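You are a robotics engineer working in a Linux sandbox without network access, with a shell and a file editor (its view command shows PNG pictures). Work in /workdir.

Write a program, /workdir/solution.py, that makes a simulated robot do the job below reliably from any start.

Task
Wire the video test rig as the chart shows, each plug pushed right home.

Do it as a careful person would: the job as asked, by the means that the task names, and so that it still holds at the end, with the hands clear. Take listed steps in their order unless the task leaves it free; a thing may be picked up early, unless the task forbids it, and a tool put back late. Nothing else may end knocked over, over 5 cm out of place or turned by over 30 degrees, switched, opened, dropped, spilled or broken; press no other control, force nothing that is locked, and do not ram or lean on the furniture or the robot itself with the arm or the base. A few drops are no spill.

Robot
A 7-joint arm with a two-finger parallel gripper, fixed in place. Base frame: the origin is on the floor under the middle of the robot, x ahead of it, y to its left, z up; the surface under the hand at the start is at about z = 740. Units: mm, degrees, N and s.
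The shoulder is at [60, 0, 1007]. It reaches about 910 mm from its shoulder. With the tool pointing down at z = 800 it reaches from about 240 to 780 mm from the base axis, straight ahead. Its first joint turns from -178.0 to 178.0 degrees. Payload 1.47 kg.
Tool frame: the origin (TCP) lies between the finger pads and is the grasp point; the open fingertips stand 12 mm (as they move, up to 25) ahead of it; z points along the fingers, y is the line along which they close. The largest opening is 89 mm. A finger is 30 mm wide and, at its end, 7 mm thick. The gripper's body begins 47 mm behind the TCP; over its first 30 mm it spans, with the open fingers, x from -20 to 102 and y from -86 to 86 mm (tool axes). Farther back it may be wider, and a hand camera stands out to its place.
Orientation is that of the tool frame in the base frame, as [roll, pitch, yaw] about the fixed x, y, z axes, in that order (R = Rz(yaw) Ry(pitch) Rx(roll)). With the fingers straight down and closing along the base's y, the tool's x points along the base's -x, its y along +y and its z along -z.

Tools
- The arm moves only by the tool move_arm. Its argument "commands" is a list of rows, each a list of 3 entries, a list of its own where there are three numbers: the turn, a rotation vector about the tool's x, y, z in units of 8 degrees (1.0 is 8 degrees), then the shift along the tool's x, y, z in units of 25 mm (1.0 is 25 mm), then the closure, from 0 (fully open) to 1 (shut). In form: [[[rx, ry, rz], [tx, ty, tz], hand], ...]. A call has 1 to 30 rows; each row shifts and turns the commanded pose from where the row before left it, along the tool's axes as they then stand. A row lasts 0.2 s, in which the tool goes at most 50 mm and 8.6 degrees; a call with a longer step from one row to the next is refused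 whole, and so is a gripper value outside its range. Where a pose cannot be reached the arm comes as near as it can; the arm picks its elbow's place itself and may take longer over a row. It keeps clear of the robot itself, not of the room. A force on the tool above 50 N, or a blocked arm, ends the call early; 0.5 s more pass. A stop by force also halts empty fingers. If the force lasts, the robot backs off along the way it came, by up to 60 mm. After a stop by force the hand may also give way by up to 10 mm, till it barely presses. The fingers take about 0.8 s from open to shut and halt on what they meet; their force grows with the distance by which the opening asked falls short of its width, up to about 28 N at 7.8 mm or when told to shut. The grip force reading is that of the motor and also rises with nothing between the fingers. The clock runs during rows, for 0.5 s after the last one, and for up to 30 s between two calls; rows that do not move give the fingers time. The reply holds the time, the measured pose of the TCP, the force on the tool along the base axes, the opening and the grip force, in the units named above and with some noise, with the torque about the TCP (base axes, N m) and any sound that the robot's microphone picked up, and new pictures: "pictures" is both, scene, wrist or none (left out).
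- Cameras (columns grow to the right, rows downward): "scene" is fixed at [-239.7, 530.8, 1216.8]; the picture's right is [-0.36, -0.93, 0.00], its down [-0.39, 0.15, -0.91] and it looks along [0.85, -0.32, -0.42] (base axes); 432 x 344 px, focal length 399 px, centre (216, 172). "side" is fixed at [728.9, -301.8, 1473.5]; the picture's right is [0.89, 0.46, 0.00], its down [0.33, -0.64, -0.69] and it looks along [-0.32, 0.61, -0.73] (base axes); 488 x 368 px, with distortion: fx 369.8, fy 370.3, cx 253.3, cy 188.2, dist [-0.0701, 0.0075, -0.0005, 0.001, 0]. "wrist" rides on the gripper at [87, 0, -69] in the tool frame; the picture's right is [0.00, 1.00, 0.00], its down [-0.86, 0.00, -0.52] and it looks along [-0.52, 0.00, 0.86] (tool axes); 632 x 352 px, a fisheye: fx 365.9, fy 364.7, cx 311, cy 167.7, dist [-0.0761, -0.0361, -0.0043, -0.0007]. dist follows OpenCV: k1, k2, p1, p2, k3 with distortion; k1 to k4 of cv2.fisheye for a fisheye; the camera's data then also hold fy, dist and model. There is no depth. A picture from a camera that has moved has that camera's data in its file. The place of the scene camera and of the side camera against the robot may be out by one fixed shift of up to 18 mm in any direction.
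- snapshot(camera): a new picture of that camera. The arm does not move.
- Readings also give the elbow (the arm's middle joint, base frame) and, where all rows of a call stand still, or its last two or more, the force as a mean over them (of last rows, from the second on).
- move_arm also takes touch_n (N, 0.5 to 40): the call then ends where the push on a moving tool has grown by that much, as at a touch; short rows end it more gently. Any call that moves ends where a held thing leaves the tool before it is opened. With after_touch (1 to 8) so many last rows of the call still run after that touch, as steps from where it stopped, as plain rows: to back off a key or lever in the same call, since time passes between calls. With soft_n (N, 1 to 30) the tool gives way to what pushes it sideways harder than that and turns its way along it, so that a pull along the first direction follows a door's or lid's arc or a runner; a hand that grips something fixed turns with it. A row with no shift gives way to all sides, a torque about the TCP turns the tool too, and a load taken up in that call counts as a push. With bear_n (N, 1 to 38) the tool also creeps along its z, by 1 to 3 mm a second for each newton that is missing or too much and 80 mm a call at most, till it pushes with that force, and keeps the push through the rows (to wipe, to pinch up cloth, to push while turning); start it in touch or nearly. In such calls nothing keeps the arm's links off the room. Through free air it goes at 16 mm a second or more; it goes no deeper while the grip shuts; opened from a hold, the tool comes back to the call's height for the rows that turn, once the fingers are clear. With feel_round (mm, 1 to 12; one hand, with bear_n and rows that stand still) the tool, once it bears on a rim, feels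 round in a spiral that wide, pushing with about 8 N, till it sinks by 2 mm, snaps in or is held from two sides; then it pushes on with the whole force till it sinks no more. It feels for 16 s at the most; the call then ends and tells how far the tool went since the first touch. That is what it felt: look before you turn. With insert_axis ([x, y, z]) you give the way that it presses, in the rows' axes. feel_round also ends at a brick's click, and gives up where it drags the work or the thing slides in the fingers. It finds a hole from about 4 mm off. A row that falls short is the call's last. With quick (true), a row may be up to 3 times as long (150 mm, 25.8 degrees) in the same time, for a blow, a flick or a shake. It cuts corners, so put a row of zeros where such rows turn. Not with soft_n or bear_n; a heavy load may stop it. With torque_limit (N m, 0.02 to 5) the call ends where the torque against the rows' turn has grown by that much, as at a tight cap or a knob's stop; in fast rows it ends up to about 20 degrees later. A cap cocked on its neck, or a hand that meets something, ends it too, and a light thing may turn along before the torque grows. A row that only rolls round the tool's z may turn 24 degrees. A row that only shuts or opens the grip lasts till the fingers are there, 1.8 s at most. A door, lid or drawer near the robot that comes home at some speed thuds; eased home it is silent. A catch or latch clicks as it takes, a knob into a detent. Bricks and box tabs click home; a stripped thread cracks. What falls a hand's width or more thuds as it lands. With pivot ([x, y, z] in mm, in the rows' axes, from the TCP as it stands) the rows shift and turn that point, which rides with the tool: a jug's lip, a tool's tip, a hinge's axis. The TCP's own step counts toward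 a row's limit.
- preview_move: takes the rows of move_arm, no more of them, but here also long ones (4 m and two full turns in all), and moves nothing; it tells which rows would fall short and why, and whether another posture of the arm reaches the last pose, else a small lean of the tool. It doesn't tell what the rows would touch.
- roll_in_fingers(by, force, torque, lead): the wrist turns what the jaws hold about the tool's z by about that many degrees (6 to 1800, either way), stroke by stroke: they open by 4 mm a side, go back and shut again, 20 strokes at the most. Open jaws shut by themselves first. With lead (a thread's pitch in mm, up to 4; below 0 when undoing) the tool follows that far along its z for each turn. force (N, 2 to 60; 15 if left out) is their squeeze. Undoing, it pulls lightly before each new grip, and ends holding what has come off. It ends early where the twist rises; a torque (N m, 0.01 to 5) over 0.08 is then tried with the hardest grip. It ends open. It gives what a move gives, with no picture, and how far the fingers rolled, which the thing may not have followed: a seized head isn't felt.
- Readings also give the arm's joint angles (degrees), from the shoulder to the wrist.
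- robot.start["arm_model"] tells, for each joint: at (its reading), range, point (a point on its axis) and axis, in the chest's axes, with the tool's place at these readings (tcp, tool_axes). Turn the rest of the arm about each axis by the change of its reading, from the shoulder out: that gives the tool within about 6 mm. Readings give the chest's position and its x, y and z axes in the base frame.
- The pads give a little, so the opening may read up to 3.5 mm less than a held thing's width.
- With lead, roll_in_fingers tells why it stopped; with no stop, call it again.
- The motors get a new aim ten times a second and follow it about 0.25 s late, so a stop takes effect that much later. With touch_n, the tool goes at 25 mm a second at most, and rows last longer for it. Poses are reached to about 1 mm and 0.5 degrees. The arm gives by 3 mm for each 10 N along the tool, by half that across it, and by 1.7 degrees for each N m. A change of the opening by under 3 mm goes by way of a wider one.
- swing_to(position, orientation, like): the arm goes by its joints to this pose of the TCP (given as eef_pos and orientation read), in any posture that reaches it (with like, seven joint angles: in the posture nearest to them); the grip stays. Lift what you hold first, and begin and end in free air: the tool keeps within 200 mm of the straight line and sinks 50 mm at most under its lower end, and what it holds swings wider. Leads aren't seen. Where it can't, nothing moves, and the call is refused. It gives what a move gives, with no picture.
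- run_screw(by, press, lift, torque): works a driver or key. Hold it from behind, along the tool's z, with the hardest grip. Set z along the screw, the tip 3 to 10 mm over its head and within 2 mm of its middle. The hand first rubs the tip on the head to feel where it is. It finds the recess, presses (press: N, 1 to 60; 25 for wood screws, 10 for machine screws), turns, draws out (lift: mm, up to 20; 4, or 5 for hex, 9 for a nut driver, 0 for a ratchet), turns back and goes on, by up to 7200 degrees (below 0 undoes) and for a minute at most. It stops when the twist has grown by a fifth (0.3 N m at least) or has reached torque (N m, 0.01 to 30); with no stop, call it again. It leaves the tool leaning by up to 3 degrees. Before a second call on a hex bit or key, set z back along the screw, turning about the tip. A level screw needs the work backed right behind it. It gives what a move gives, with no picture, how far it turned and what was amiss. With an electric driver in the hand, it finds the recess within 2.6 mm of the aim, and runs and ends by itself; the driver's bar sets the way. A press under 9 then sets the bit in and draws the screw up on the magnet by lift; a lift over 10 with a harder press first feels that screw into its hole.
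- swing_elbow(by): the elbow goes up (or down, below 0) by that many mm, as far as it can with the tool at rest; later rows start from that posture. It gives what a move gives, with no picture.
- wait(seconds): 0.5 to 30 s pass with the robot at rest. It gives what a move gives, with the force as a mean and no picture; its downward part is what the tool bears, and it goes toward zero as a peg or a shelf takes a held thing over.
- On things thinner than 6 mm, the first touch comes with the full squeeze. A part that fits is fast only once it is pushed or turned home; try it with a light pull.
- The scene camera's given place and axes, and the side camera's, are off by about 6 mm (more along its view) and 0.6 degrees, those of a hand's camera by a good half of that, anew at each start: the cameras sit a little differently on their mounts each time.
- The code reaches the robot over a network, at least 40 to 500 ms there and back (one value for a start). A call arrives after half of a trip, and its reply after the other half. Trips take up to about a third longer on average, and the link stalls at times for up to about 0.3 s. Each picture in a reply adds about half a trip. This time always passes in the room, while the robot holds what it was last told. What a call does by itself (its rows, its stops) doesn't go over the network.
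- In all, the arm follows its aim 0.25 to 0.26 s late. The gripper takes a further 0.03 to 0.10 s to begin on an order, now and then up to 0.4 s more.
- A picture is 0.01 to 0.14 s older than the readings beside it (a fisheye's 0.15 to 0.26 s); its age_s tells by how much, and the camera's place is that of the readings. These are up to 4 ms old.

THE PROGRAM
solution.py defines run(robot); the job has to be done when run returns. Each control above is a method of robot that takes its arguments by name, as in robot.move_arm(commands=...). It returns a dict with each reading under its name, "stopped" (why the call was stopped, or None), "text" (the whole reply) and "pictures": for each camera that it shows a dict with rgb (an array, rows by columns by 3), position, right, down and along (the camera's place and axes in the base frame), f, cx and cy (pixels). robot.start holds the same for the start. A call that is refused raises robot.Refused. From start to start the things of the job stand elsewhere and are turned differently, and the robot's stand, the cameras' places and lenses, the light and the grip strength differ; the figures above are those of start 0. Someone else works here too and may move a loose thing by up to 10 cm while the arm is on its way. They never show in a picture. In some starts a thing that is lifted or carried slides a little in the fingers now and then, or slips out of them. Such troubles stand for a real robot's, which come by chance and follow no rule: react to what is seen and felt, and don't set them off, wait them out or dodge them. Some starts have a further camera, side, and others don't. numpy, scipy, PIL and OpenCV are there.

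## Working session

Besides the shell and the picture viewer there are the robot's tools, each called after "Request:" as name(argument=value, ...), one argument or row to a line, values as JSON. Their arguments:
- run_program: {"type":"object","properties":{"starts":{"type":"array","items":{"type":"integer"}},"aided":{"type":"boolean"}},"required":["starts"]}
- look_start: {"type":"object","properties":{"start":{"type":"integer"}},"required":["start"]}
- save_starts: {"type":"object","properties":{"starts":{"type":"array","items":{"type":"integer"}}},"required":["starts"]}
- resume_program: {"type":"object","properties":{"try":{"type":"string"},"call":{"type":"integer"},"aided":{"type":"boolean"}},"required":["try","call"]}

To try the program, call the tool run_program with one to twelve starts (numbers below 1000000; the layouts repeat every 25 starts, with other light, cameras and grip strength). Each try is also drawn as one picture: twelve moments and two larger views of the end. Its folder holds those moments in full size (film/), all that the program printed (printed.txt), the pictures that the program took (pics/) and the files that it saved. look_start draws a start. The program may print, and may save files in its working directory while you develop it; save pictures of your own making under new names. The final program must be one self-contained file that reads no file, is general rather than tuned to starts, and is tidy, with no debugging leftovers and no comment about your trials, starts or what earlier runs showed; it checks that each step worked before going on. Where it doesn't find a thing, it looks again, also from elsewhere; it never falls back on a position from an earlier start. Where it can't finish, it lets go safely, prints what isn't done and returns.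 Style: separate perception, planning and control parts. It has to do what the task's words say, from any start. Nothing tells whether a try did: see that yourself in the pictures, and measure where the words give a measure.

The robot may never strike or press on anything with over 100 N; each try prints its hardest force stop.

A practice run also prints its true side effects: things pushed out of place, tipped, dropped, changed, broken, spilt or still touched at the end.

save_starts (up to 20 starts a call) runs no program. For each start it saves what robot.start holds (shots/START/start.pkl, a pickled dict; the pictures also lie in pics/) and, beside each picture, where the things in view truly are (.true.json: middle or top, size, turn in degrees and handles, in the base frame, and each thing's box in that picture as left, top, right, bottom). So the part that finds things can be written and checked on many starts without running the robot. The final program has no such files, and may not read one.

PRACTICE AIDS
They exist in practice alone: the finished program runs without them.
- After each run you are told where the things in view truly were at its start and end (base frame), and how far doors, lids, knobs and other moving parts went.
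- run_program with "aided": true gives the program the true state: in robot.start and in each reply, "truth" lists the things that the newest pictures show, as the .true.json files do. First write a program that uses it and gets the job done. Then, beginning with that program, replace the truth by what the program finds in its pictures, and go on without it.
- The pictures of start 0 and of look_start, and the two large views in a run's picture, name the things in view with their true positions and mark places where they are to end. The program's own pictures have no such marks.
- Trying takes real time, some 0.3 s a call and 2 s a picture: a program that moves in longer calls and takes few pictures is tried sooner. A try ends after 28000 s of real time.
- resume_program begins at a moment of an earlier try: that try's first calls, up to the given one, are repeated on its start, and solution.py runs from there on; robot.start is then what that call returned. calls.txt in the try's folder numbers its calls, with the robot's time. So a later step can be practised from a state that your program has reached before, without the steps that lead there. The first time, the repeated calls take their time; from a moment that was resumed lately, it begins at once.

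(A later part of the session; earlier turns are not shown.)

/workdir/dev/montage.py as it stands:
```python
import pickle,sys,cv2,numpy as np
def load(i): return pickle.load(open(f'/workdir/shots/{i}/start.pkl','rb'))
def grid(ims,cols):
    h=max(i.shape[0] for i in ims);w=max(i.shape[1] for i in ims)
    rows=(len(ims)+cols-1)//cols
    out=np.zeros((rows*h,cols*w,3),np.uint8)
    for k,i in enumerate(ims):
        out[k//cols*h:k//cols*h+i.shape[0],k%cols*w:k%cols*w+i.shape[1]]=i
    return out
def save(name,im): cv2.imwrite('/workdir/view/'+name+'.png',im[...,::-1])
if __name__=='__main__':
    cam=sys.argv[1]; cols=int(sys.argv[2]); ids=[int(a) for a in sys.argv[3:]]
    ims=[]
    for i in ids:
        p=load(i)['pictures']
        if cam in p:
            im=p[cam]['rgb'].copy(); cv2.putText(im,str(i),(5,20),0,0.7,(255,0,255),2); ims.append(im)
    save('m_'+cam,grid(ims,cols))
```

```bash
            (0, -3, -6), (0, 2), ((24, 0), (21, 1.5), (21, -1.5), (18, 0))):
        pose = hold_pose(plug, ahead, aside, raised)
        room = finger_room(pose, opening, balls) if clear_of_rig(pose) else -np.inf
        options.append((min(room, 2.0) + 0.25 * ahead - 0.4 * raised + 0.15 * opening, Grasp(pose, opening, room)))
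    return max(options, key=lambda option: option[0])[1]


def way_out(plug, leads):
    """How far a held plug has to be drawn back before it can rise without hooking a cable."""
    x, y, z = plug.pose.local(clutter(leads, plug, 7)[:, :3]).T
    length = PLUG_LENGTH / 2 + PIN_LENGTH[plug.colour] + 5
    return (length + 3 - x[(x > 0) & (x < length) & (np.abs(y) < 9) & (z > 0)]).max(initial=0.0)


def elbow_room(centres, headings, balls):
    """How far plugs at these places would lie from the balls, seen from above."""
    points = centres[:, None, :2] + np.array([-25, -10, 5, 20])[:, None] * headings[:, None, :2]
    return cKDTree(balls[:, :2]).query(points)[0].min(1)


def free_spot(plug, near, leads):
    """Where to lay a held plug down so that it is easy to take again."""
    lead = lead_of(plug, leads)
    spots = grid(near[0] + np.arange(-90, 91, 10), np.arange(-170, -69, 10), [PLUG_WIDTH / 2]).reshape(-1, 3)
    room = elbow_room(spots, direction(np.full(len(spots), INWARD)), clutter(leads, plug, len(lead.cable) // 2))
    stretch = np.maximum(np.linalg.norm(spots - lead.mate_of(plug).centre, axis=1) - 220, 0)
    best = (np.minimum(room, 25) - 0.05 * np.linalg.norm(spots - near, axis=1) - 0.2 * stretch).argmax()
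    return Plug(plug.colour, spots[best], INWARD)


def trailed(chain, shifts):
    """Where a chain of points ends up when its last point is drawn along each of the shifts."""
    links = np.linalg.norm(np.diff(chain, axis=0), axis=1)
    chains = np.repeat(chain[None], len(shifts), 0)
    for _ in range(12):
        chains[:, -1] += shifts / 12
        for k in reversed(range(len(links))):
            link = chains[:, k] - chains[:, k + 1]
            chains[:, k] = chains[:, k + 1] + link * links[k] / np.linalg.norm(link, axis=1, keepdims=True)
    return chains


def plan_drags(plug, leads):
    """Ways to draw a plug into the open by its cable, best first: a grasp of the cable and a shift."""
    lead = lead_of(plug, leads)
    cable, mate = lead.cable_from(plug), lead.mate_of(plug)
    options = []
    for k in range(3, 32, 2):
        onward = azimuth_of(cable[k + 2] - cable[k - 2])
        axes = tool_axes(INWARD + (onward - INWARD + 90) % 180 - 90, CABLE_TILT)
        heel = [*cable[k, :2], max(cable[k, 2] - 8, 0)] - 8 * direction(azimuth_of(axes[:, 0]))
        pose = Pose(heel - axes @ [-FINGER_HALF_WIDTH, 0, fingertip_reach(0)], axes)
        if not clear_of_rig(pose) or heel[1] < BENCH_EDGE_Y + 10:
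            continue
        grasp = Grasp(pose, 14.0, finger_room(pose, 14.0, np.concatenate([clutter(leads, plug, k + 8), plug_balls(plug)])))
        turns, lengths = grid(np.arange(-90, 91, 15), [30, 50, 75, 100]).reshape(-1, 2).T
        shifts = lengths[:, None] * direction(onward + turns)
        chains = trailed(np.vstack([plug.centre, cable[:k + 1]])[:, :2], shifts[:, :2])
        centres, azimuths = chains[:, 0], azimuth_of(chains[:, 0] - chains[:, 1])
        balls = clutter(leads, plug, k + 20)
        on_the_way = np.array([min(finger_room(pose.shifted(share * shift + 6 * UP), 4.0, balls)
                                   for share in (0.25, 0.5, 0.75, 1.0)) for shift in shifts])
        slack = CABLE_LENGTH - k * CABLE_STEP - np.linalg.norm(chains[:, -1] - mate.tail[:2], axis=1)
        merit = (np.minimum(elbow_room(centres, direction(azimuths), balls), 26)
                 + 3 * min(grasp.room, 2) + 0.5 * np.minimum(on_the_way, 0) - 0.04 * lengths - 0.25 * k
                 - 0.15 * np.maximum(np.abs(wrap(azimuths - INWARD)) - 50, 0)
                 - 0.5 * np.maximum(centres[:, 1] + 65, 0)
                 - np.maximum(BENCH_EDGE_Y + 30 - chains[:, -1, 1], 0) - np.maximum(40 - slack, 0))
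        options.append((merit.max(), grasp, shifts[merit.argmax()]))
    return [option[1:] for option in sorted(options, key=lambda option: -option[0])]


E
cat > src/f_control.py <<'E'
# =============================================================================
# Control: the arm
# =============================================================================

class Trouble(Exception):
    """A step did not go as it should."""


class Arm:
    """Moves the tool through poses given in a working frame, and takes pictures in that frame."""

    MAX_ROWS = 30
    TURN_UNIT, SHIFT_UNIT = 8.0, 25.0

    def __init__(self, robot):
        self.robot = robot
        self.frame = nudge(np.zeros(6))
        self.reply = robot.start
        self.aim = self._measured()
        self.camera_seat = self.aim.inverse() @ View(robot.start["pictures"]["wrist"]).pose
        self.closure = float(np.clip(1 - self.opening / FULL_OPENING, 0, 1))

    def _measured(self):
        axes = Rotation.from_euler("xyz", self.reply["orientation"], degrees=True).as_matrix()
        return Pose(np.array(self.reply["eef_pos"], float), axes)

    @property
    def pose(self):
        return self.frame.inverse() @ self._measured()

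    @property
    def opening(self):
        return self.reply["opening"]

    @property
    def force(self):
        return np.array(self.reply.get("mean force", self.reply["wrist_force"])) @ self.frame.axes

    def heard(self, sound):
        return any(line.startswith("heard") and sound in line for line in self.reply["text"].splitlines())

    def _rest(self, count):
        return [[[0, 0, 0], [0, 0, 0], self.closure]] * count

    def _rows(self, poses, step, turn_step=TURN_UNIT):
        """Rows that lead from the commanded pose through the poses in straight lines."""
        rows, here = [], self.aim
        for pose in poses:
            leg = here.inverse() @ self.frame @ pose
            spin = Rotation.from_matrix(leg.axes).as_rotvec(degrees=True)
            count = int(np.ceil(max(np.linalg.norm(leg.origin) / step, np.linalg.norm(spin) / turn_step, 1)))
            for k in range(count):
                shift = leg.origin @ turn(spin * k / count) / count
                rows.append([(spin / count / self.TURN_UNIT).tolist(), (shift / self.SHIFT_UNIT).tolist(),
                             self.closure])
            here = self.frame @ pose
        return rows

    def _send(self, rows, **options):
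        """One call of move_arm; tells whether all its rows ran as asked."""
        self.reply = self.robot.move_arm(commands=rows, **options)
        done = not self.reply["stopped"] and "out of reach" not in self.reply["text"]
        if not done:
            self.aim = self._measured()
        return done

    def reaches(self, *poses):
        return "short" not in self.robot.preview_move(commands=self._rows(poses, 100.0, 30.0))["text"]

    def move(self, *poses, step=40.0, picture=False, **options):
        """Go through the poses, by step at most in a row; tells whether the tool got there."""
        rows = self._rows(poses, step) + self._rest(int(picture))
        while len(rows) > self.MAX_ROWS:
            if not self._send(rows[:self.MAX_ROWS - 5], **options):
                return False
            rows = rows[self.MAX_ROWS - 5:]
        if not self._send(rows, pictures="wrist" if picture else "none", **options):
            return False
        self.aim = self.frame @ poses[-1]
        return True

    def swing(self, pose):
        """Go to a pose high over the bench by the joints, ending with the elbow up."""
        target = self.frame @ pose
        bearing = float(azimuth_of(target.origin - SHOULDER))
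        roll = float(wrap(bearing - azimuth_of(target.axes[:, 0])))
        orientation = Rotation.from_matrix(target.axes).as_euler("xyz", degrees=True)
        try:
            self.reply = self.robot.swing_to(position=target.origin.tolist(), orientation=orientation.tolist(),
                                             like=[bearing, 0, 0, 110, 0, 55, roll])
        except self.robot.Refused:
            return self.move(pose)
        self.aim = self._measured()
        return not self.reply["stopped"]

    def is_contorted(self):
        """Whether the arm has drifted far from the posture with the elbow up."""
        joints = self.reply["joint angles"]
        return abs(joints[2]) > 50 or abs(joints[4]) > 80 or joints[5] < 0

    def set_opening(self, opening, picture=False):
        self.closure = float(np.clip(1 - opening / FULL_OPENING, 0, 1))
        self._send(self._rest(1), pictures="wrist" if picture else "none")

    def view(self):
        """The hand camera's picture from where the tool stands."""
        if "wrist" not in self.reply["pictures"]:
            self._send(self._rest(1), pictures="wrist")
        view = View(self.reply["pictures"]["wrist"])
        view.mount(self.pose, self.camera_seat, self.opening)
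        return view

    def look(self, pose):
        """A picture from this pose in free air, or from as near to it as the arm gets."""
        if not self.move(pose, picture=True) and not self.reply["stopped"] and pose.origin[2] > 180:
            self.swing(pose)
        return self.view()

    def room_views(self):
        """New pictures of the fixed cameras, in the base frame."""
        names = [name for name in self.robot.start["pictures"] if name != "wrist"]
        return [View(self.robot.snapshot(camera=name)["pictures"][name]) for name in names]


# =============================================================================
# Control: handling plugs
# =============================================================================

CARRY_HEIGHT = 72.0
PUSH_FORCE = 22.0

# Where the pin is tried round a socket's middle (to the right, up), in order.
PROBES = ((0, 0), (0, 2), (0, -2), (1.8, 1), (-1.8, 1), (1.8, -1), (-1.8, -1), (0, 4), (0, -4), (0, 6),
          (1.8, 3), (-1.8, 3), (1.8, -3), (-1.8, -3), (0, -6))


class Hold:
    """A plug between the fingers, which shut on it here."""

    def __init__(self, arm, plug):
        arm.set_opening(0, picture=True)
        if abs(arm.opening - PLUG_WIDTH) > 1.6:
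            raise Trouble(f"the fingers shut to {arm.opening:.1f} mm, which is not a plug's width")
        self.arm, tool = arm, arm.pose
        centre = tool.apply(tool.local(plug.centre) * [1, 0, 1])
        plug = replace(plug, centre=centre, azimuth=azimuth_of(tool.axes[:, 0]))
        self.ends = end_shifts(arm.view(), plug)
        print("DBG hold", arm.opening, self.ends, arm.force)
        along = min(self.ends, key=abs)
        self.ends -= along
        self.taken = replace(plug, centre=centre + along * plug.heading)
        self.in_tool = tool.inverse() @ self.taken.pose

    @property
    def plug(self):
        return self.taken.placed(self.arm.pose @ self.in_tool)

    def tool_for(self, plug):
        """The tool's pose that brings the held plug to this one's place."""
        return plug.pose @ self.in_tool.inverse()

    def check_grip(self):
        if abs(self.arm.opening - PLUG_WIDTH) > 2.0:
            raise Trouble("the plug has slipped out of the fingers")

    def slide(self):
        """How far the plug's rear and front edge have moved in the picture since it was taken."""
        self.check_grip()
        return end_shifts(self.arm.view(), self.plug) - self.ends


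def come_down(arm, grasp):
    """Lower the open fingers gently from above the grasp."""
    arm.set_opening(grasp.opening)
    arm.move(grasp.pose.shifted(45 * UP), step=20)
    arm.move(grasp.pose.shifted(6 * UP), grasp.pose.shifted(3 * UP), grasp.pose, step=5, touch_n=5)
    miss = np.linalg.norm(arm.pose.origin - grasp.pose.origin)
    if miss > 2.5:
        raise Trouble(f"the fingers stopped {miss:.0f} mm short of their place")


def carry(hold, target, draw_back=0.0):
    """Lift the held plug over the other leads and bring it down to the target."""
    arm, plug = hold.arm, hold.plug
    free = arm.pose.shifted(2 * UP - draw_back * direction(plug.azimuth))
    end = hold.tool_for(target)
    arrived = (arm.move(free, free.shifted(15 * UP), step=8)
               and arm.move(free.shifted((CARRY_HEIGHT - plug.centre[2]) * UP),
                            end.shifted((CARRY_HEIGHT - target.centre[2]) * UP), end, step=18, picture=True))
    hold.check_grip()
    if not arrived:
        raise Trouble("the plug could not be carried all the way")


def push_home(hold):
    """Push a plug whose pin is in its socket as far as it goes; tells whether it was heard to snap in."""
    arm = hold.arm
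    arm.move(arm.pose.shifted([0, 7 - hold.plug.nose[1], 0]), step=1.0, touch_n=PUSH_FORCE, picture=True)
    snapped = arm.heard("snap")
    print("DBG push", snapped, hold.plug.nose, arm.force, bool(arm.reply["stopped"]), end_shifts(arm.view(), hold.plug) - hold.ends)
    if arm.force[1] < -6:
        arm.move(arm.pose.shifted([0, -0.5, 0]), picture=True)
    return snapped


def insert(hold, socket):
    """Probe lightly for the socket's hole, then push; tells whether the plug was heard to snap in."""
    arm, pin = hold.arm, PIN_LENGTH[SOCKET_COLOURS[socket]]
    for right, up in PROBES:
        outside, inside = (hold.tool_for(seated_plug(socket, gap)).shifted([right, 0, up]) for gap in (pin + 3, 4.5))
        arm.move(arm.pose.shifted([0, outside.origin[1] - arm.pose.origin[1], 0]), outside, step=8)
        arm.move(inside, step=1.5, touch_n=5, picture=True)
        slid = hold.slide()[0]
        plug = hold.plug
        print("DBG probe", right, up, plug.nose - SOCKET_PLACES[socket], arm.force, round(slid, 1))
        if abs(slid) > 3:
            raise Trouble("the plug has slid in the fingers")
        if plug.tip[1] + slid > 2.3:
            # A hole that is felt too high or too low means that the plug sits askew in the fingers.
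            rise = plug.tip[2] - SOCKET_HEIGHT
            if abs(rise) > 1.5:
                pivot = level_pose(*plug.tip, 0.0)
                angle = np.degrees((rise - np.sign(rise)) / (PLUG_LENGTH / 2 + pin))
                arm.move(pivot @ nudge([0, 0, 0, angle, 0, 0]) @ pivot.inverse() @ arm.pose)
            snapped = push_home(hold)
            if snapped or seating_gap([arm.view()], socket) < 6.5:
                return snapped
    raise Trouble("the pin did not find the hole")


def let_go(arm, opening=26.0):
    """Open the fingers a little and draw them away upward."""
    arm.set_opening(opening)
    away = arm.pose.shifted(-30 * arm.pose.axes[:, 2])
    arm.move(away, away.shifted(max(150 - away.origin[2], 0) * UP), step=20)


def lay_down(hold, spot):
    """Take the held plug away from the rig and set it on the bench."""
    arm = hold.arm
    if hold.plug.tip[1] > -15:
        arm.move(arm.pose.shifted([0, -15 - hold.plug.tip[1], 0]), step=3)
    carry(hold, replace(spot, centre=spot.centre + 20 * UP))
    arm.move(hold.tool_for(spot), step=3, touch_n=4)


def drag(arm, grasp, shift):
    """Pinch a cable and draw it over the bench."""
    arm.move(grasp.pose.shifted(110 * UP))
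    arm.set_opening(grasp.opening)
    arm.move(grasp.pose.shifted(45 * UP), step=20)
    if arm.move(grasp.pose.shifted(5 * UP), step=5, touch_n=5):
        arm.move(grasp.pose, step=1, touch_n=2)
    arm.set_opening(0, picture=True)
    print("DBG pinch", arm.opening, arm.pose.origin - grasp.pose.origin, arm.force)
    if not 1.0 < arm.opening < 6.0:
        raise Trouble(f"the fingers shut to {arm.opening:.1f} mm, which is not a cable's width")
    lifted = grasp.pose.shifted(6 * UP)
    arm.move(lifted, lifted.shifted(shift), step=5, touch_n=8, picture=True)


E
cat > src/g_job.py <<'E'
# =============================================================================
# The job
# =============================================================================

# Places of the hand camera in the rig's frame, each with the tool's azimuth and tilt.
OVERVIEW = ([225, -130, 330], INWARD, 38)
CALIBRATION_SPOTS = (([225, -80, 230], 90, 22), ([230, -110, 230], 165, 12), ([30, -110, 230], 165, 12),
                     ([20, -150, 300], 75, 36), ([220, -110, 230], 15, 12), ([420, -110, 230], 15, 12),
                     ([430, -150, 300], 105, 36))
CHART_SPOTS = (([225, 0, 450], 90, 54), ([100, 0, 450], 90, 52), ([350, 0, 450], 90, 52), ([225, 80, 470], 90, 58),
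               ([225, -60, 450], 90, 56))
SURVEY_SPOTS = ([([x, -50, 310], INWARD, 18) for x in (20, 225, 430)]
                + [([x, -170, 330], INWARD, 24) for x in (470, 310, 140, -20)])
SEARCH_SPOTS = (([-80, -110, 300], 70, 24), ([120, -110, 260], 110, 20), ([225, -240, 330], 90, 15),
                ([340, -110, 260], 70, 20), ([520, -110, 300], 110, 24))


def locate_rig(arm):
    """Find the rig, calibrate the hand camera on it and make its frame the arm's working frame."""
    bearing = likely_bearing(arm.room_views())
    for aside, radius in itertools.product((0, -25, 25, -55, 55), (440, 360, 520)):
        eye = [*SHOULDER[:2], BENCH_Z + 420] + radius * direction(bearing + aside)
        arm.swing(viewpoint(eye, bearing + aside, 40))
        rig = find_rig(arm.view())
        if rig is None:
            continue
        views = [arm.look(rig @ viewpoint(*OVERVIEW))]
        rig = find_rig(views[0])
        if rig is None:
            continue
        views += [arm.look(rig @ viewpoint(*spot)) for spot in CALIBRATION_SPOTS]
        rig, seat, misfit = calibrate(rig, arm.camera_seat, views)
        print("DBG rig", rig.origin, azimuth_of(rig.axes[:, 1]), seat.origin, misfit)
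        if misfit < 0.4:
            arm.frame, arm.camera_seat = rig, seat
            NOTES.append(("cal", rig, seat))  # DBG
            return
    raise Trouble("the rig was not found")


def study_chart(arm):
    for spot in CHART_SPOTS:
        wiring = read_chart(arm.look(viewpoint(*spot)))
        if wiring:
            return wiring
    raise Trouble("the chart could not be read")


def show(plug):  # DBG
    return "%s %s az %.1f p %.1f" % ("RY"[plug.colour], plug.centre.round(1), plug.azimuth, plug.pitch)  # DBG


class Wiring:
    """Surveys the bench and does the next useful thing, until the rig is wired as the chart says."""

    MAX_STEPS = 45

    def __init__(self, arm, lines):
        self.arm, self.lines = arm, lines
        self.trackers = [LeadTracker(RED), LeadTracker(YELLOW)]
        self.leads, self.sockets = [], {}
        self.gaps = {}        # by socket: how far its plug was last seen to stand out
        self.home_gaps = {}   # by socket: the same just after its plug was pushed home
        self.just_pushed = None
        self.failures = Counter()

    def survey(self):
        """Look at all leads and find the socket for each plug."""
        arm = self.arm
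        arm.set_opening(FULL_OPENING)
        if arm.is_contorted():
            arm.move(viewpoint(*OVERVIEW))
            arm.swing(viewpoint(*SURVEY_SPOTS[1]))
        for spots in (SURVEY_SPOTS, (*SEARCH_SPOTS, *SURVEY_SPOTS), (*SEARCH_SPOTS, *SURVEY_SPOTS)):
            views = [arm.look(viewpoint(*spot)) for spot in spots]
            bench = BenchMap(views)
            found = [tracker.find_leads(bench) for tracker in self.trackers]
            NOTES.append(("survey", now(), len(views), found))  # DBG
            if None not in found:
                break
        else:
            raise Trouble("not all plugs are to be seen")
        self.leads = sum(found, [])
        self.sockets = assign_sockets(self.leads, self.lines)
        self.gaps = {plug.socket: seating_gap(views, plug.socket) for plug in self.sockets if plug.socket is not None}
        self.home_gaps = {socket: gap for socket, gap in self.home_gaps.items() if socket in self.gaps}
        if self.gaps.get(self.just_pushed, np.inf) < 2.0:
            self.home_gaps[self.just_pushed] = self.gaps[self.just_pushed]
        self.just_pushed = None
        print("DBG gaps", " ".join("%d:%.1f" % item for item in sorted(self.gaps.items())))

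    def is_home(self, socket):
        return socket in self.home_gaps and self.gaps[socket] < self.home_gaps[socket] + 1.0

    def open_sockets(self):
        """The sockets that do not yet have the right plug right home."""
        right = {socket for plug, socket in self.sockets.items() if plug.socket == socket and self.is_home(socket)}
        return [socket for socket in range(len(SOCKETS)) if socket not in right]

    def look_closely(self, plug):
        """A loose plug's exact pose, from two pictures just above it."""
        above = hold_pose(replace(plug, pitch=0.0)).shifted(75 * UP)
        views = [self.arm.look(above.shifted(aside * above.axes[:, 1])) for aside in (-45, 30)]
        seen, _ = fit_plug(plug, views, (3, 3, 4, 6, 10))
        shown = fit_plug(seen, views[-1:], (0.3, 0.3, 0.1, 0.5, 0.1))[1]
        print("DBG close", show(seen), round(shown, 2))
        if shown < 0.65 or np.linalg.norm(seen.centre[:2] - plug.centre[:2]) > 5:
            raise Trouble("the plug is no longer where it was seen")
        return rested(seen)

    def plug_in(self, plug):
        arm, socket = self.arm, self.sockets[plug]
        print("DBG plug_in", show(plug), "->", socket)
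        seen = self.look_closely(plug)
        plug.centre, plug.azimuth, plug.pitch = seen.centre, seen.azimuth, seen.pitch
        grasp = plan_grasp(plug, self.leads)
        print("DBG grasp", plug.pose.local(grasp.pose.origin) - plug.pose.local(hold_pose(plug).origin), grasp.opening, round(grasp.room, 1), round(way_out(plug, self.leads)))
        come_down(arm, grasp)
        hold = Hold(arm, plug)
        try:
            carry(hold, seated_plug(socket, PIN_LENGTH[plug.colour] + 18), way_out(plug, self.leads))
            print("DBG carried", hold.slide(), arm.opening, arm.force)
            if np.abs(hold.slide()).min() > 2.0:
                raise Trouble("the plug has slid in the fingers")
            if insert(hold, socket):
                self.just_pushed = socket
        except Trouble:
            if arm.opening > CABLE_RADIUS:
                lay_down(hold, free_spot(plug, hold.plug.centre, self.leads))
            raise
        finally:
            self.trackers[plug.colour].note_move(plug, hold.plug)

    def take_seated(self, socket):
        plug = seated_plug(socket, max(self.gaps[socket], 0.0))
        self.arm.move(hold_pose(plug).shifted(90 * UP))
        come_down(self.arm, Grasp(hold_pose(plug, ahead=-1.0, raised=-3.0), 24.0, 0.0))
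        return Hold(self.arm, plug)

    def push_again(self, socket):
        print("DBG push_again", socket)
        push_home(self.take_seated(socket))
        self.just_pushed = socket

    def unplug(self, plug):
        print("DBG unplug", plug.socket)
        hold = self.take_seated(plug.socket)
        lay_down(hold, free_spot(plug, plug.centre, self.leads))
        self.trackers[plug.colour].note_move(plug, hold.plug)

    def draw_out(self, plug):
        """Draw a plug that the fingers cannot get at into the open."""
        print("DBG draw_out", show(plug))
        self.failures[self.sockets[plug]] = 0
        for grasp, shift in plan_drags(plug, self.leads):
            if self.arm.reaches(grasp.pose.shifted(110 * UP), grasp.pose, grasp.pose.shifted(shift)):
                print("DBG drag", grasp.pose.origin, round(grasp.room, 1), shift)
                return drag(self.arm, grasp, shift)
        raise Trouble("a lead is out of reach")

    def fetch_next(self):
        """Plug in the loose plug that is best taken now, or draw one out if none can be taken."""
        costs = order_costs(self.leads, self.sockets)
        grasps = {plug: plan_grasp(plug, self.leads) for plug in costs}
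        queue = sorted(costs, key=lambda plug: costs[plug] + 0.1 * max(1.0 - grasps[plug].room, 0))
        for plug in queue:
            pose, socket = grasps[plug].pose, self.sockets[plug]
            if grasps[plug].room > -1.0 and self.failures[socket] < 2 and self.arm.reaches(pose.shifted(75 * UP), pose):
                self.failures[socket] += 1
                return self.plug_in(plug)
        return self.draw_out(queue[0])

    def take_step(self):
        misplaced = [plug for plug, socket in self.sockets.items() if plug.socket not in (None, socket)]
        proud = [socket for socket in self.gaps if not self.is_home(socket)]
        try:
            if misplaced:
                self.unplug(misplaced[0])
            elif proud:
                self.push_again(proud[0])
            else:
                self.fetch_next()
        except Trouble as trouble:
            print(f"Looking again: {trouble}.")
        let_go(self.arm)

    def finish(self):
        self.survey()
        for _ in range(self.MAX_STEPS):
            if not self.open_sockets():
                return
            self.take_step()
            self.survey()


def run(robot):
    arm, job = Arm(robot), None
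    try:
        locate_rig(arm)
        job = Wiring(arm, study_chart(arm))
        job.finish()
    except (Trouble, robot.Refused) as trouble:
        print(f"Stopped: {trouble}.")
    left = job.open_sockets() if job else range(len(SOCKETS))
    if left:
        print("Not done: " + ", ".join(SOCKET_NAMES[socket] for socket in left) + ".")
    else:
        print("The rig is wired as the chart shows, with every plug home.")
E
sed -i 's/^import itertools$/import itertools\nfrom collections import Counter/' src/a_head.py
sed -i 's/MAX_STEPS = 45/MAX_STEPS = 22/' src/g_job.py
cat > build.sh <<'E'
#!/bin/bash
# usage: build.sh final | dev | lib | <task file>
cd /workdir
case "$1" in
 final) cat src/*.py | grep -v DBG | python3 -c "import sys,re; print(re.sub(r'\n{4,}','\n\n\n',sys.stdin.read()).rstrip())" > solution.py;;
 dev) cat src/*.py dev/recorder.py > solution.py;;
 lib) ;;
 *) cat src/*.py "$1" dev/recorder.py > solution.py;;
esac
cat src/*.py > dev/sol.py
python3 -m py_compile solution.py dev/sol.py
E
./build.sh dev; cd dev; cat > t9.py <<'E'
from data import *
ims=[]
for run,i in (('007_start0',6),('007_start0',8),('008_start5',7)):
    R=Run(run); B=R.bench(i); t=time.time(); T=[LeadTracker(0),LeadTracker(1)]; L=sum([t_.find_leads(B) for t_ in T],[]); T[0].find_leads(B)
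    S=assign_sockets(L,[(0, 2), (1, 5), (3, 6), (4, 8), (7, 9)]); C=order_costs(L,S); im=sketch(L,.8)
    for p in C:
        g=plan_grasp(p,L); print(show(p),round(C[p],2),g.opening,round(g.room,1),way_out(p,L),free_spot(p,p.centre,L).centre)
        if g.room<-1:
            g,sh=plan_drags(p,L)[0]; print('   drag',g.pose.origin,g.room,sh); a=g.pose.apply([-7,0,25]); px=lambda q:(int((q[0]+130)*.8),int((10-q[1])*.8)); cv2.arrowedLine(im,px(a),px(a+sh),(0,255,0),1)
    print(time.time()-t,[round(seating_gap(B.views,p.socket),1) for p in S if p.socket is not None]); ims.append(im)
save('z',mgrid(ims,3))
E
python3 t9.py
```

```text
DBG trace 0 [13, 11, 15] margin 28
DBG trace 1 [13, 11] margin 86
DBG trace 0 [13, 11, 15] margin 65
R [ 513.2 -124.1    6.5] az 110.6 p 0.0 1.8 24 21.3 0.0 [ 513.18 -120.      6.5 ]
R [ 468.3 -140.6    9.7] az 110.8 p 0.0 2.38 24 1.6 0.0 [ 478.27 -100.      6.5 ]
Y [ -8.5 -65.3   8.1] az 118.7 p 6.6 0.89 21 -17.9 34.55014912230645 [-48.51 -70.     6.5 ]
   drag [  20.13 -114.78   27.87] 6.77217943446664 [-11.48 -74.12   0.  ]
Y [358.2 -91.8   6.5] az 111.2 p 0.0 0.89 24 25.1 0.0 [358.16 -90.     6.5 ]
4.255650997161865 [np.float64(1.0), np.float64(0.8), np.float64(1.1), np.float64(1.2), np.float64(1.8), np.float64(0.9)]
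DBG trace 0 [9, 10, 15] margin 32
DBG trace 1 [9, 13] margin 84
DBG trace 0 [9, 10, 15] margin 73
R [ 512.8 -123.6    6.5] az 111.0 p 0.0 1.05 24 21.4 0.0 [ 512.8 -120.     6.5]
R [ 467.8 -140.1    9.6] az 111.1 p 0.0 1.63 24 -2.3 0.0 [ 477.84 -100.      6.5 ]
   drag [ 486.18 -213.3    27.87] 2.0410808236556903 [ 89.22 -45.17   0.  ]
Y [357.7 -91.4   6.5] az 110.8 p 0.0 0.14 24 25.4 0.0 [357.68 -90.     6.5 ]
Y [ 68.1 -55.4   6.5] az 51.0 p 0.0 0.14 21 -9.9 0.0 [ 88.08 -70.     6.5 ]
   drag [  25.83 -118.85   27.87] 5.682910152543637 [-75.81 -65.21   0.  ]
4.411919832229614 [np.float64(1.3), np.float64(0.7), np.float64(1.0), np.float64(0.8), np.float64(0.5), np.float64(1.8)]
DBG trace 0 [14, 27, 15] margin 77
DBG trace 1 [9, 18] margin 86
DBG trace 0 [14, 27, 15] margin 114
R [ 66.3 -59.5   6.5] az 95.6 p 0.0 1.15 21 0.8 0.0 [ 66.27 -70.     6.5 ]
R [448.1 -52.3   9.7] az 52.9 p 0.0 1.15 21 -15.2 30.937235810917752 [478.13 -70.     6.5 ]
   drag [ 363.58 -173.84   27.87] 9.579546229786512 [ 46.36 -18.72   0.  ]
Y [ -20.1 -166.1    6.5] az 75.0 p 0.0 1.69 24 7.2 0.0 [ -20.14 -170.      6.5 ]
Y [  26.5 -167.1    6.5] az 72.5 p 0.0 1.74 24 0.8 0.0 [  46.5 -160.     6.5]
4.356612920761108 [np.float64(0.2), np.float64(0.6), np.float64(2.3), np.float64(4.3), np.float64(5.8), np.float64(1.7)]
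```

View /workdir/view/z.png

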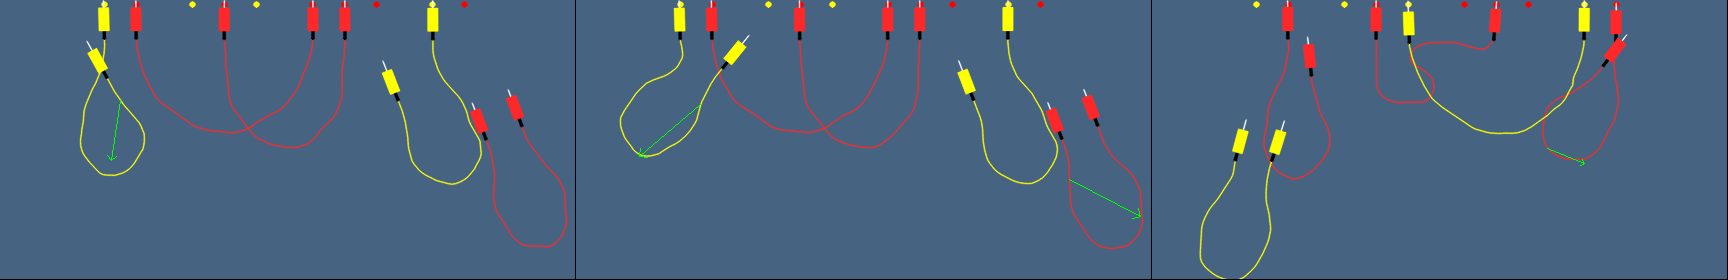

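```bash
cd /workdir/dev; cat > sm.py <<'E'
from data import *
import re,os
verbose=len(sys.argv)>2
for d in sorted(glob.glob(f'/workdir/runs/{sys.argv[1]}*'),key=lambda d:(d.split('_start')[0],int(d.split('start')[-1].split('_')[0]))):
    name=d.split('/')[-1]; L=open(d+'/out.txt').read().replace('DBG ','').split('\n'); W=[l.split() for l in L if len(l.split())>1]
    n=lambda k:sum(w[1]==k for w in W)
    print('==',name,*[f'{k}:{n(k)}' for k in('plug_in','probe','push_again','draw_out','unplug') if n(k)],'minmargin',min([int(w[-1]) for w in W if w[1]=='trace'] or [0]),'|',' '.join(W[-1][1:])[:40])
    for w in W:
        if w[1] in('Looking','Stopped:','unplug') or verbose and w[1] in('draw_out','push_again'): print('   ',' '.join(w)[:150].replace('Looking again: ',''))
E
```

```text
(no output)
```

Request:
run_program(
  starts=[5,7,8,9,10,11,12,13],
  aided=true,
)

```text
start 5: the program ran to its end; ended at 1073 s after 473 calls; force stops 0; side effects: none; picture: runs/010_start5/film.png
truly, at the start (base frame, mm): yellow video lead middle [290.0, 287.0, 742.0]; yellow video plug middle [372.0, 363.0, 746.0], turned -60.0 degrees; yellow video plug middle [395.0, 321.0, 747.0], turned -61.0 degrees; red power lead middle [414.0, 315.0, 743.0]; red power plug middle [470.0, 409.0, 746.0], turned -44.0 degrees; red power plug middle [504.0, 375.0, 746.0], turned -44.0 degrees; red power lead middle [550.0, 127.0, 744.0]; red power plug middle [565.0, 236.0, 746.0], turned -19.0 degrees; red power plug middle [609.0, 217.0, 746.0], turned -21.0 degrees; yellow video lead middle [605.0, 60.0, 746.0]; yellow video plug middle [669.0, 149.0, 746.0], turned -49.0 degrees; yellow video plug middle [698.0, 121.0, 746.0], turned -44.0 degrees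; red power lead middle [692.0, 30.0, 744.0]; red power plug middle [769.0, 99.0, 746.0], turned -62.0 degrees; red power plug middle [797.0, 68.0, 746.0], turned -60.0 degrees
truly, at the end (base frame, mm): yellow video lead middle [456.0, 342.0, 761.0]; yellow video plug middle [492.0, 457.0, 780.0], turned -45.0 degrees; yellow video plug middle [570.0, 379.0, 780.0], turned -45.0 degrees; red power lead middle [541.0, 275.0, 765.0]; red power plug middle [519.0, 426.0, 780.0], turned -42.0 degrees; red power plug middle [674.0, 271.0, 779.0], turned -44.0 degrees; red power lead middle [544.0, 243.0, 756.0]; red power plug middle [597.0, 349.0, 780.0], turned -45.0 degrees; red power plug middle [601.0, 302.0, 752.0], turned -22.0 degrees; yellow video lead middle [632.0, 179.0, 764.0]; yellow video plug middle [626.0, 322.0, 780.0], turned -45.0 degrees; yellow video plug middle [781.0, 166.0, 780.0], turned -45.0 degrees; red power lead middle [696.0, 103.0, 760.0]; red power plug middle [731.0, 215.0, 780.0], turned -45.0 degrees; red power plug middle [809.0, 137.0, 780.0], turned -45.0 degrees
Not done: POWER 5 V, POWER 12 V.

start 7: the program ran to its end; ended at 1024 s after 513 calls; force stops 0; side effects: none; picture: runs/010_start7/film.png
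truly, at the start (base frame, mm): yellow video lead middle [254.0, 358.0, 743.0]; yellow video plug middle [351.0, 413.0, 746.0], turned -73.0 degrees; yellow video plug middle [365.0, 368.0, 746.0], turned -73.0 degrees; red power lead middle [424.0, 221.0, 743.0]; red power plug middle [430.0, 330.0, 746.0], turned -16.0 degrees; red power plug middle [476.0, 317.0, 746.0], turned -16.0 degrees; red power lead middle [538.0, 131.0, 744.0]; red power plug middle [538.0, 239.0, 746.0], turned -12.0 degrees; red power plug middle [585.0, 229.0, 746.0], turned -12.0 degrees; yellow video lead middle [545.0, 62.0, 743.0]; yellow video plug middle [619.0, 145.0, 747.0], turned -55.0 degrees; yellow video plug middle [648.0, 106.0, 746.0], turned -54.0 degrees; red power lead middle [571.0, -68.0, 742.0]; red power plug middle [631.0, 23.0, 746.0], turned -46.0 degrees; red power plug middle [664.0, -12.0, 746.0], turned -46.0 degrees
truly, at the end (base frame, mm): yellow video lead middle [385.0, 343.0, 760.0]; yellow video plug middle [421.0, 457.0, 780.0], turned -45.0 degrees; yellow video plug middle [499.0, 379.0, 780.0], turned -45.0 degrees; red power lead middle [462.0, 281.0, 762.0]; red power plug middle [448.0, 427.0, 780.0], turned -45.0 degrees; red power plug middle [603.0, 272.0, 780.0], turned -45.0 degrees; red power lead middle [511.0, 219.0, 759.0]; red power plug middle [526.0, 348.0, 780.0], turned -42.0 degrees; red power plug middle [632.0, 243.0, 780.0], turned -45.0 degrees; yellow video lead middle [565.0, 182.0, 759.0]; yellow video plug middle [528.0, 276.0, 746.0], turned 179.0 degrees; yellow video plug middle [711.0, 167.0, 780.0], turned -46.0 degrees; red power lead middle [625.0, 103.0, 760.0]; red power plug middle [660.0, 215.0, 780.0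], turned -45.0 degrees; red power plug middle [738.0, 137.0, 780.0], turned -45.0 degrees
Not done: CONTROLLER VTX.

start 8: the program ran to its end; ended at 551 s after 268 calls; force stops 0; side effects: none; picture: runs/010_start8/film.png
truly, at the start (base frame, mm): yellow video lead middle [205.0, 401.0, 743.0]; yellow video plug middle [301.0, 457.0, 746.0], turned -72.0 degrees; yellow video plug middle [316.0, 412.0, 746.0], turned -72.0 degrees; red power lead middle [329.0, 265.0, 743.0]; red power plug middle [417.0, 329.0, 746.0], turned -67.0 degrees; red power plug middle [436.0, 285.0, 746.0], turned -67.0 degrees; red power lead middle [490.0, 142.0, 743.0]; red power plug middle [505.0, 245.0, 746.0], turned -11.0 degrees; red power plug middle [552.0, 236.0, 746.0], turned -11.0 degrees; yellow video lead middle [517.0, 46.0, 743.0]; yellow video plug middle [549.0, 152.0, 746.0], turned -29.0 degrees; yellow video plug middle [591.0, 129.0, 746.0], turned -29.0 degrees; red power lead middle [609.0, 55.0, 743.0]; red power plug middle [681.0, 142.0, 746.0], turned -76.0 degrees; red power plug middle [692.0, 95.0, 746.0], turned -76.0 degrees
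truly, at the end (base frame, mm): yellow video lead middle [386.0, 342.0, 761.0]; yellow video plug middle [421.0, 457.0, 780.0], turned -45.0 degrees; yellow video plug middle [499.0, 379.0, 780.0], turned -45.0 degrees; red power lead middle [459.0, 283.0, 763.0]; red power plug middle [448.0, 427.0, 780.0], turned -45.0 degrees; red power plug middle [603.0, 272.0, 780.0], turned -45.0 degrees; red power lead middle [500.0, 232.0, 760.0]; red power plug middle [526.0, 349.0, 780.0], turned -45.0 degrees; red power plug middle [632.0, 243.0, 780.0], turned -45.0 degrees; yellow video lead middle [565.0, 177.0, 765.0]; yellow video plug middle [556.0, 323.0, 780.0], turned -45.0 degrees; yellow video plug middle [711.0, 167.0, 780.0], turned -45.0 degrees; red power lead middle [650.0, 88.0, 758.0]; red power plug middle [660.0, 215.0, 780.0], turned -45.0 degrees; red power plug middle [737.0, 137.0, 779.0], turned -45.0 degrees
The rig is wired as the chart shows, with every plug home.

start 9: the program ran to its end; ended at 945 s after 441 calls; force stops 0; side effects: none; picture: runs/010_start9/film.png
truly, at the start (base frame, mm): yellow video lead middle [317.0, 312.0, 743.0]; yellow video plug middle [344.0, 420.0, 746.0], turned -26.0 degrees; yellow video plug middle [387.0, 398.0, 746.0], turned -26.0 degrees; red power lead middle [458.0, 276.0, 746.0]; red power plug middle [492.0, 380.0, 746.0], turned -29.0 degrees; red power plug middle [534.0, 356.0, 746.0], turned -29.0 degrees; red power lead middle [426.0, 213.0, 743.0]; red power plug middle [514.0, 276.0, 746.0], turned -67.0 degrees; red power plug middle [533.0, 232.0, 746.0], turned -67.0 degrees; yellow video lead middle [598.0, 90.0, 744.0]; yellow video plug middle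 [590.0, 201.0, 746.0], turned -7.0 degrees; yellow video plug middle [637.0, 194.0, 747.0], turned -10.0 degrees; red power lead middle [655.0, 59.0, 744.0]; red power plug middle [734.0, 132.0, 746.0], turned -59.0 degrees; red power plug middle [761.0, 92.0, 746.0], turned -59.0 degrees
truly, at the end (base frame, mm): yellow video lead middle [420.0, 379.0, 760.0]; yellow video plug middle [457.0, 492.0, 780.0], turned -45.0 degrees; yellow video plug middle [534.0, 415.0, 780.0], turned -45.0 degrees; red power lead middle [494.0, 319.0, 760.0]; red power plug middle [483.0, 462.0, 780.0], turned -44.0 degrees; red power plug middle [639.0, 307.0, 780.0], turned -45.0 degrees; red power lead middle [543.0, 260.0, 759.0]; red power plug middle [561.0, 384.0, 779.0], turned -44.0 degrees; red power plug middle [667.0, 279.0, 780.0], turned -45.0 degrees; yellow video lead middle [600.0, 224.0, 761.0]; yellow video plug middle [591.0, 358.0, 780.0], turned -45.0 degrees; yellow video plug middle [747.0, 203.0, 780.0], turned -45.0 degrees; red power lead middle [657.0, 147.0, 760.0]; red power plug middle [696.0, 250.0, 780.0], turned -44.0 degrees; red power plug middle [773.0, 173.0, 780.0], turned -45.0 degrees
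The rig is wired as the chart shows, with every plug home.

start 10: the program ran to its end; ended at 1038 s after 503 calls; force stops 0; side effects: none; picture: runs/010_start10/film.png
truly, at the start (base frame, mm): yellow video lead middle [214.0, 374.0, 743.0]; yellow video plug middle [298.0, 447.0, 746.0], turned -62.0 degrees; yellow video plug middle [321.0, 404.0, 746.0], turned -62.0 degrees; red power lead middle [275.0, 243.0, 743.0]; red power plug middle [361.0, 309.0, 746.0], turned -65.0 degrees; red power plug middle [381.0, 265.0, 746.0], turned -65.0 degrees; red power lead middle [457.0, 115.0, 746.0]; red power plug middle [450.0, 230.0, 747.0], turned -8.0 degrees; red power plug middle [501.0, 210.0, 747.0], turned -7.0 degrees; yellow video lead middle [451.0, 128.0, 743.0]; yellow video plug middle [547.0, 183.0, 746.0], turned -72.0 degrees; yellow video plug middle [561.0, 137.0, 746.0], turned -74.0 degrees; red power lead middle [571.0, -121.0, 743.0]; red power plug middle [602.0, -16.0, 746.0], turned -30.0 degrees; red power plug middle [644.0, -40.0, 746.0], turned -30.0 degrees
truly, at the end (base frame, mm): yellow video lead middle [271.0, 344.0, 753.0]; yellow video plug middle [386.0, 422.0, 780.0], turned -45.0 degrees; yellow video plug middle [308.0, 378.0, 746.0], turned -26.0 degrees; red power lead middle [423.0, 248.0, 761.0]; red power plug middle [412.0, 391.0, 779.0], turned -45.0 degrees; red power plug middle [568.0, 236.0, 780.0], turned -46.0 degrees; red power lead middle [472.0, 189.0, 760.0]; red power plug middle [490.0, 314.0, 780.0], turned -45.0 degrees; red power plug middle [596.0, 208.0, 781.0], turned -45.0 degrees; yellow video lead middle [549.0, 152.0, 770.0]; yellow video plug middle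 [520.0, 287.0, 780.0], turned -45.0 degrees; yellow video plug middle [676.0, 132.0, 780.0], turned -45.0 degrees; red power lead middle [572.0, 100.0, 763.0]; red power plug middle [625.0, 180.0, 780.0], turned -45.0 degrees; red power plug middle [702.0, 102.0, 780.0], turned -45.0 degrees
Not done: CONTROLLER CAM.

start 11: the program ran to its end; ended at 1016 s after 429 calls; force stops 0; side effects: none; picture: runs/010_start11/film.png
truly, at the start (base frame, mm): yellow video lead middle [357.0, 264.0, 743.0]; yellow video plug middle [436.0, 343.0, 746.0], turned -57.0 degrees; yellow video plug middle [462.0, 303.0, 746.0], turned -57.0 degrees; red power lead middle [476.0, 163.0, 743.0]; red power plug middle [533.0, 256.0, 746.0], turned -44.0 degrees; red power plug middle [567.0, 222.0, 746.0], turned -44.0 degrees; red power lead middle [566.0, 72.0, 743.0]; red power plug middle [601.0, 175.0, 746.0], turned -31.0 degrees; red power plug middle [642.0, 150.0, 746.0], turned -31.0 degrees; yellow video lead middle [581.0, -19.0, 744.0]; yellow video plug middle [629.0, 82.0, 747.0], turned -38.0 degrees; yellow video plug middle [667.0, 51.0, 746.0], turned -38.0 degrees; red power lead middle [607.0, -127.0, 741.0]; red power plug middle [660.0, -32.0, 746.0], turned -42.0 degrees; red power plug middle [695.0, -65.0, 746.0], turned -42.0 degrees
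truly, at the end (base frame, mm): yellow video lead middle [457.0, 271.0, 760.0]; yellow video plug middle [492.0, 386.0, 780.0], turned -45.0 degrees; yellow video plug middle [570.0, 309.0, 780.0], turned -45.0 degrees; red power lead middle [564.0, 134.0, 751.0]; red power plug middle [540.0, 256.0, 746.0], turned -7.0 degrees; red power plug middle [674.0, 200.0, 779.0], turned -44.0 degrees; red power lead middle [580.0, 152.0, 760.0]; red power plug middle [597.0, 279.0, 780.0], turned -45.0 degrees; red power plug middle [702.0, 173.0, 780.0], turned -45.0 degrees; yellow video lead middle [636.0, 105.0, 765.0]; yellow video plug middle [626.0, 252.0, 779.0], turned -44.0 degrees; yellow video plug middle [782.0, 97.0, 780.0], turned -45.0 degrees; red power lead middle [586.0, -105.0, 741.0]; red power plug middle [616.0, 13.0, 746.0], turned -34.0 degrees; red power plug middle [694.0, -62.0, 746.0], turned -45.0 degrees
Not done: CAMERA DC IN, POWER 9 V, TRANSMITTER DC IN.

start 12: the program ran to its end; ended at 1023 s after 504 calls; force stops 0; side effects: none; picture: runs/010_start12/film.png
truly, at the start (base frame, mm): yellow video lead middle [212.0, 337.0, 744.0]; yellow video plug middle [232.0, 457.0, 746.0], turned -20.0 degrees; yellow video plug middle [269.0, 419.0, 746.0], turned -18.0 degrees; red power lead middle [281.0, 280.0, 745.0]; red power plug middle [335.0, 369.0, 747.0], turned -46.0 degrees; red power plug middle [376.0, 343.0, 747.0], turned -46.0 degrees; red power lead middle [379.0, 284.0, 743.0]; red power plug middle [431.0, 380.0, 746.0], turned -41.0 degrees; red power plug middle [467.0, 348.0, 746.0], turned -42.0 degrees; yellow video lead middle [412.0, 148.0, 743.0]; yellow video plug middle [479.0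, 236.0, 746.0], turned -50.0 degrees; yellow video plug middle [510.0, 200.0, 746.0], turned -50.0 degrees; red power lead middle [532.0, 137.0, 743.0]; red power plug middle [596.0, 225.0, 746.0], turned -49.0 degrees; red power plug middle [628.0, 188.0, 746.0], turned -49.0 degrees
truly, at the end (base frame, mm): yellow video lead middle [313.0, 415.0, 760.0]; yellow video plug middle [350.0, 528.0, 780.0], turned -45.0 degrees; yellow video plug middle [428.0, 450.0, 780.0], turned -45.0 degrees; red power lead middle [466.0, 190.0, 753.0]; red power plug middle [354.0, 179.0, 746.0], turned 53.0 degrees; red power plug middle [533.0, 342.0, 780.0], turned -45.0 degrees; red power lead middle [437.0, 294.0, 761.0]; red power plug middle [455.0, 420.0, 780.0], turned -45.0 degrees; red power plug middle [561.0, 314.0, 780.0], turned -45.0 degrees; yellow video lead middle [495.0, 247.0, 764.0]; yellow video plug middle [485.0, 393.0, 780.0], turned -45.0 degrees; yellow video plug middle [640.0, 238.0, 780.0], turned -45.0 degrees; red power lead middle [556.0, 172.0, 760.0]; red power plug middle [589.0, 286.0, 780.0], turned -45.0 degrees; red power plug middle [667.0, 208.0, 780.0], turned -45.0 degrees
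Not done: CAMERA DC IN.

start 13: the program ran to its end; ended at 692 s after 338 calls; force stops 0; side effects: none; picture: runs/010_start13/film.png
truly, at the start (base frame, mm): yellow video lead middle [295.0, 303.0, 744.0]; yellow video plug middle [322.0, 413.0, 746.0], turned -26.0 degrees; yellow video plug middle [367.0, 387.0, 747.0], turned -28.0 degrees; red power lead middle [349.0, 327.0, 743.0]; red power plug middle [449.0, 368.0, 746.0], turned -79.0 degrees; red power plug middle [458.0, 321.0, 746.0], turned -80.0 degrees; red power lead middle [430.0, 173.0, 744.0]; red power plug middle [489.0, 262.0, 746.0], turned -44.0 degrees; red power plug middle [525.0, 230.0, 746.0], turned -49.0 degrees; yellow video lead middle [485.0, 168.0, 743.0]; yellow video plug middle [588.0, 227.0, 746.0], turned -72.0 degrees; yellow video plug middle [589.0, 171.0, 746.0], turned -69.0 degrees; red power lead middle [597.0, -19.0, 743.0]; red power plug middle [631.0, 84.0, 746.0], turned -31.0 degrees; red power plug middle [672.0, 60.0, 746.0], turned -31.0 degrees
truly, at the end (base frame, mm): yellow video lead middle [386.0, 342.0, 760.0]; yellow video plug middle [421.0, 457.0, 780.0], turned -45.0 degrees; yellow video plug middle [499.0, 379.0, 780.0], turned -45.0 degrees; red power lead middle [459.0, 283.0, 765.0]; red power plug middle [448.0, 427.0, 780.0], turned -45.0 degrees; red power plug middle [603.0, 271.0, 781.0], turned -45.0 degrees; red power lead middle [507.0, 225.0, 761.0]; red power plug middle [526.0, 349.0, 780.0], turned -45.0 degrees; red power plug middle [632.0, 243.0, 780.0], turned -45.0 degrees; yellow video lead middle [566.0, 178.0, 759.0]; yellow video plug middle [556.0, 322.0, 780.0], turned -45.0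 degrees; yellow video plug middle [711.0, 167.0, 780.0], turned -45.0 degrees; red power lead middle [625.0, 103.0, 761.0]; red power plug middle [660.0, 215.0, 780.0], turned -45.0 degrees; red power plug middle [738.0, 137.0, 780.0], turned -45.0 degrees
The rig is wired as the chart shows, with every plug home.
```

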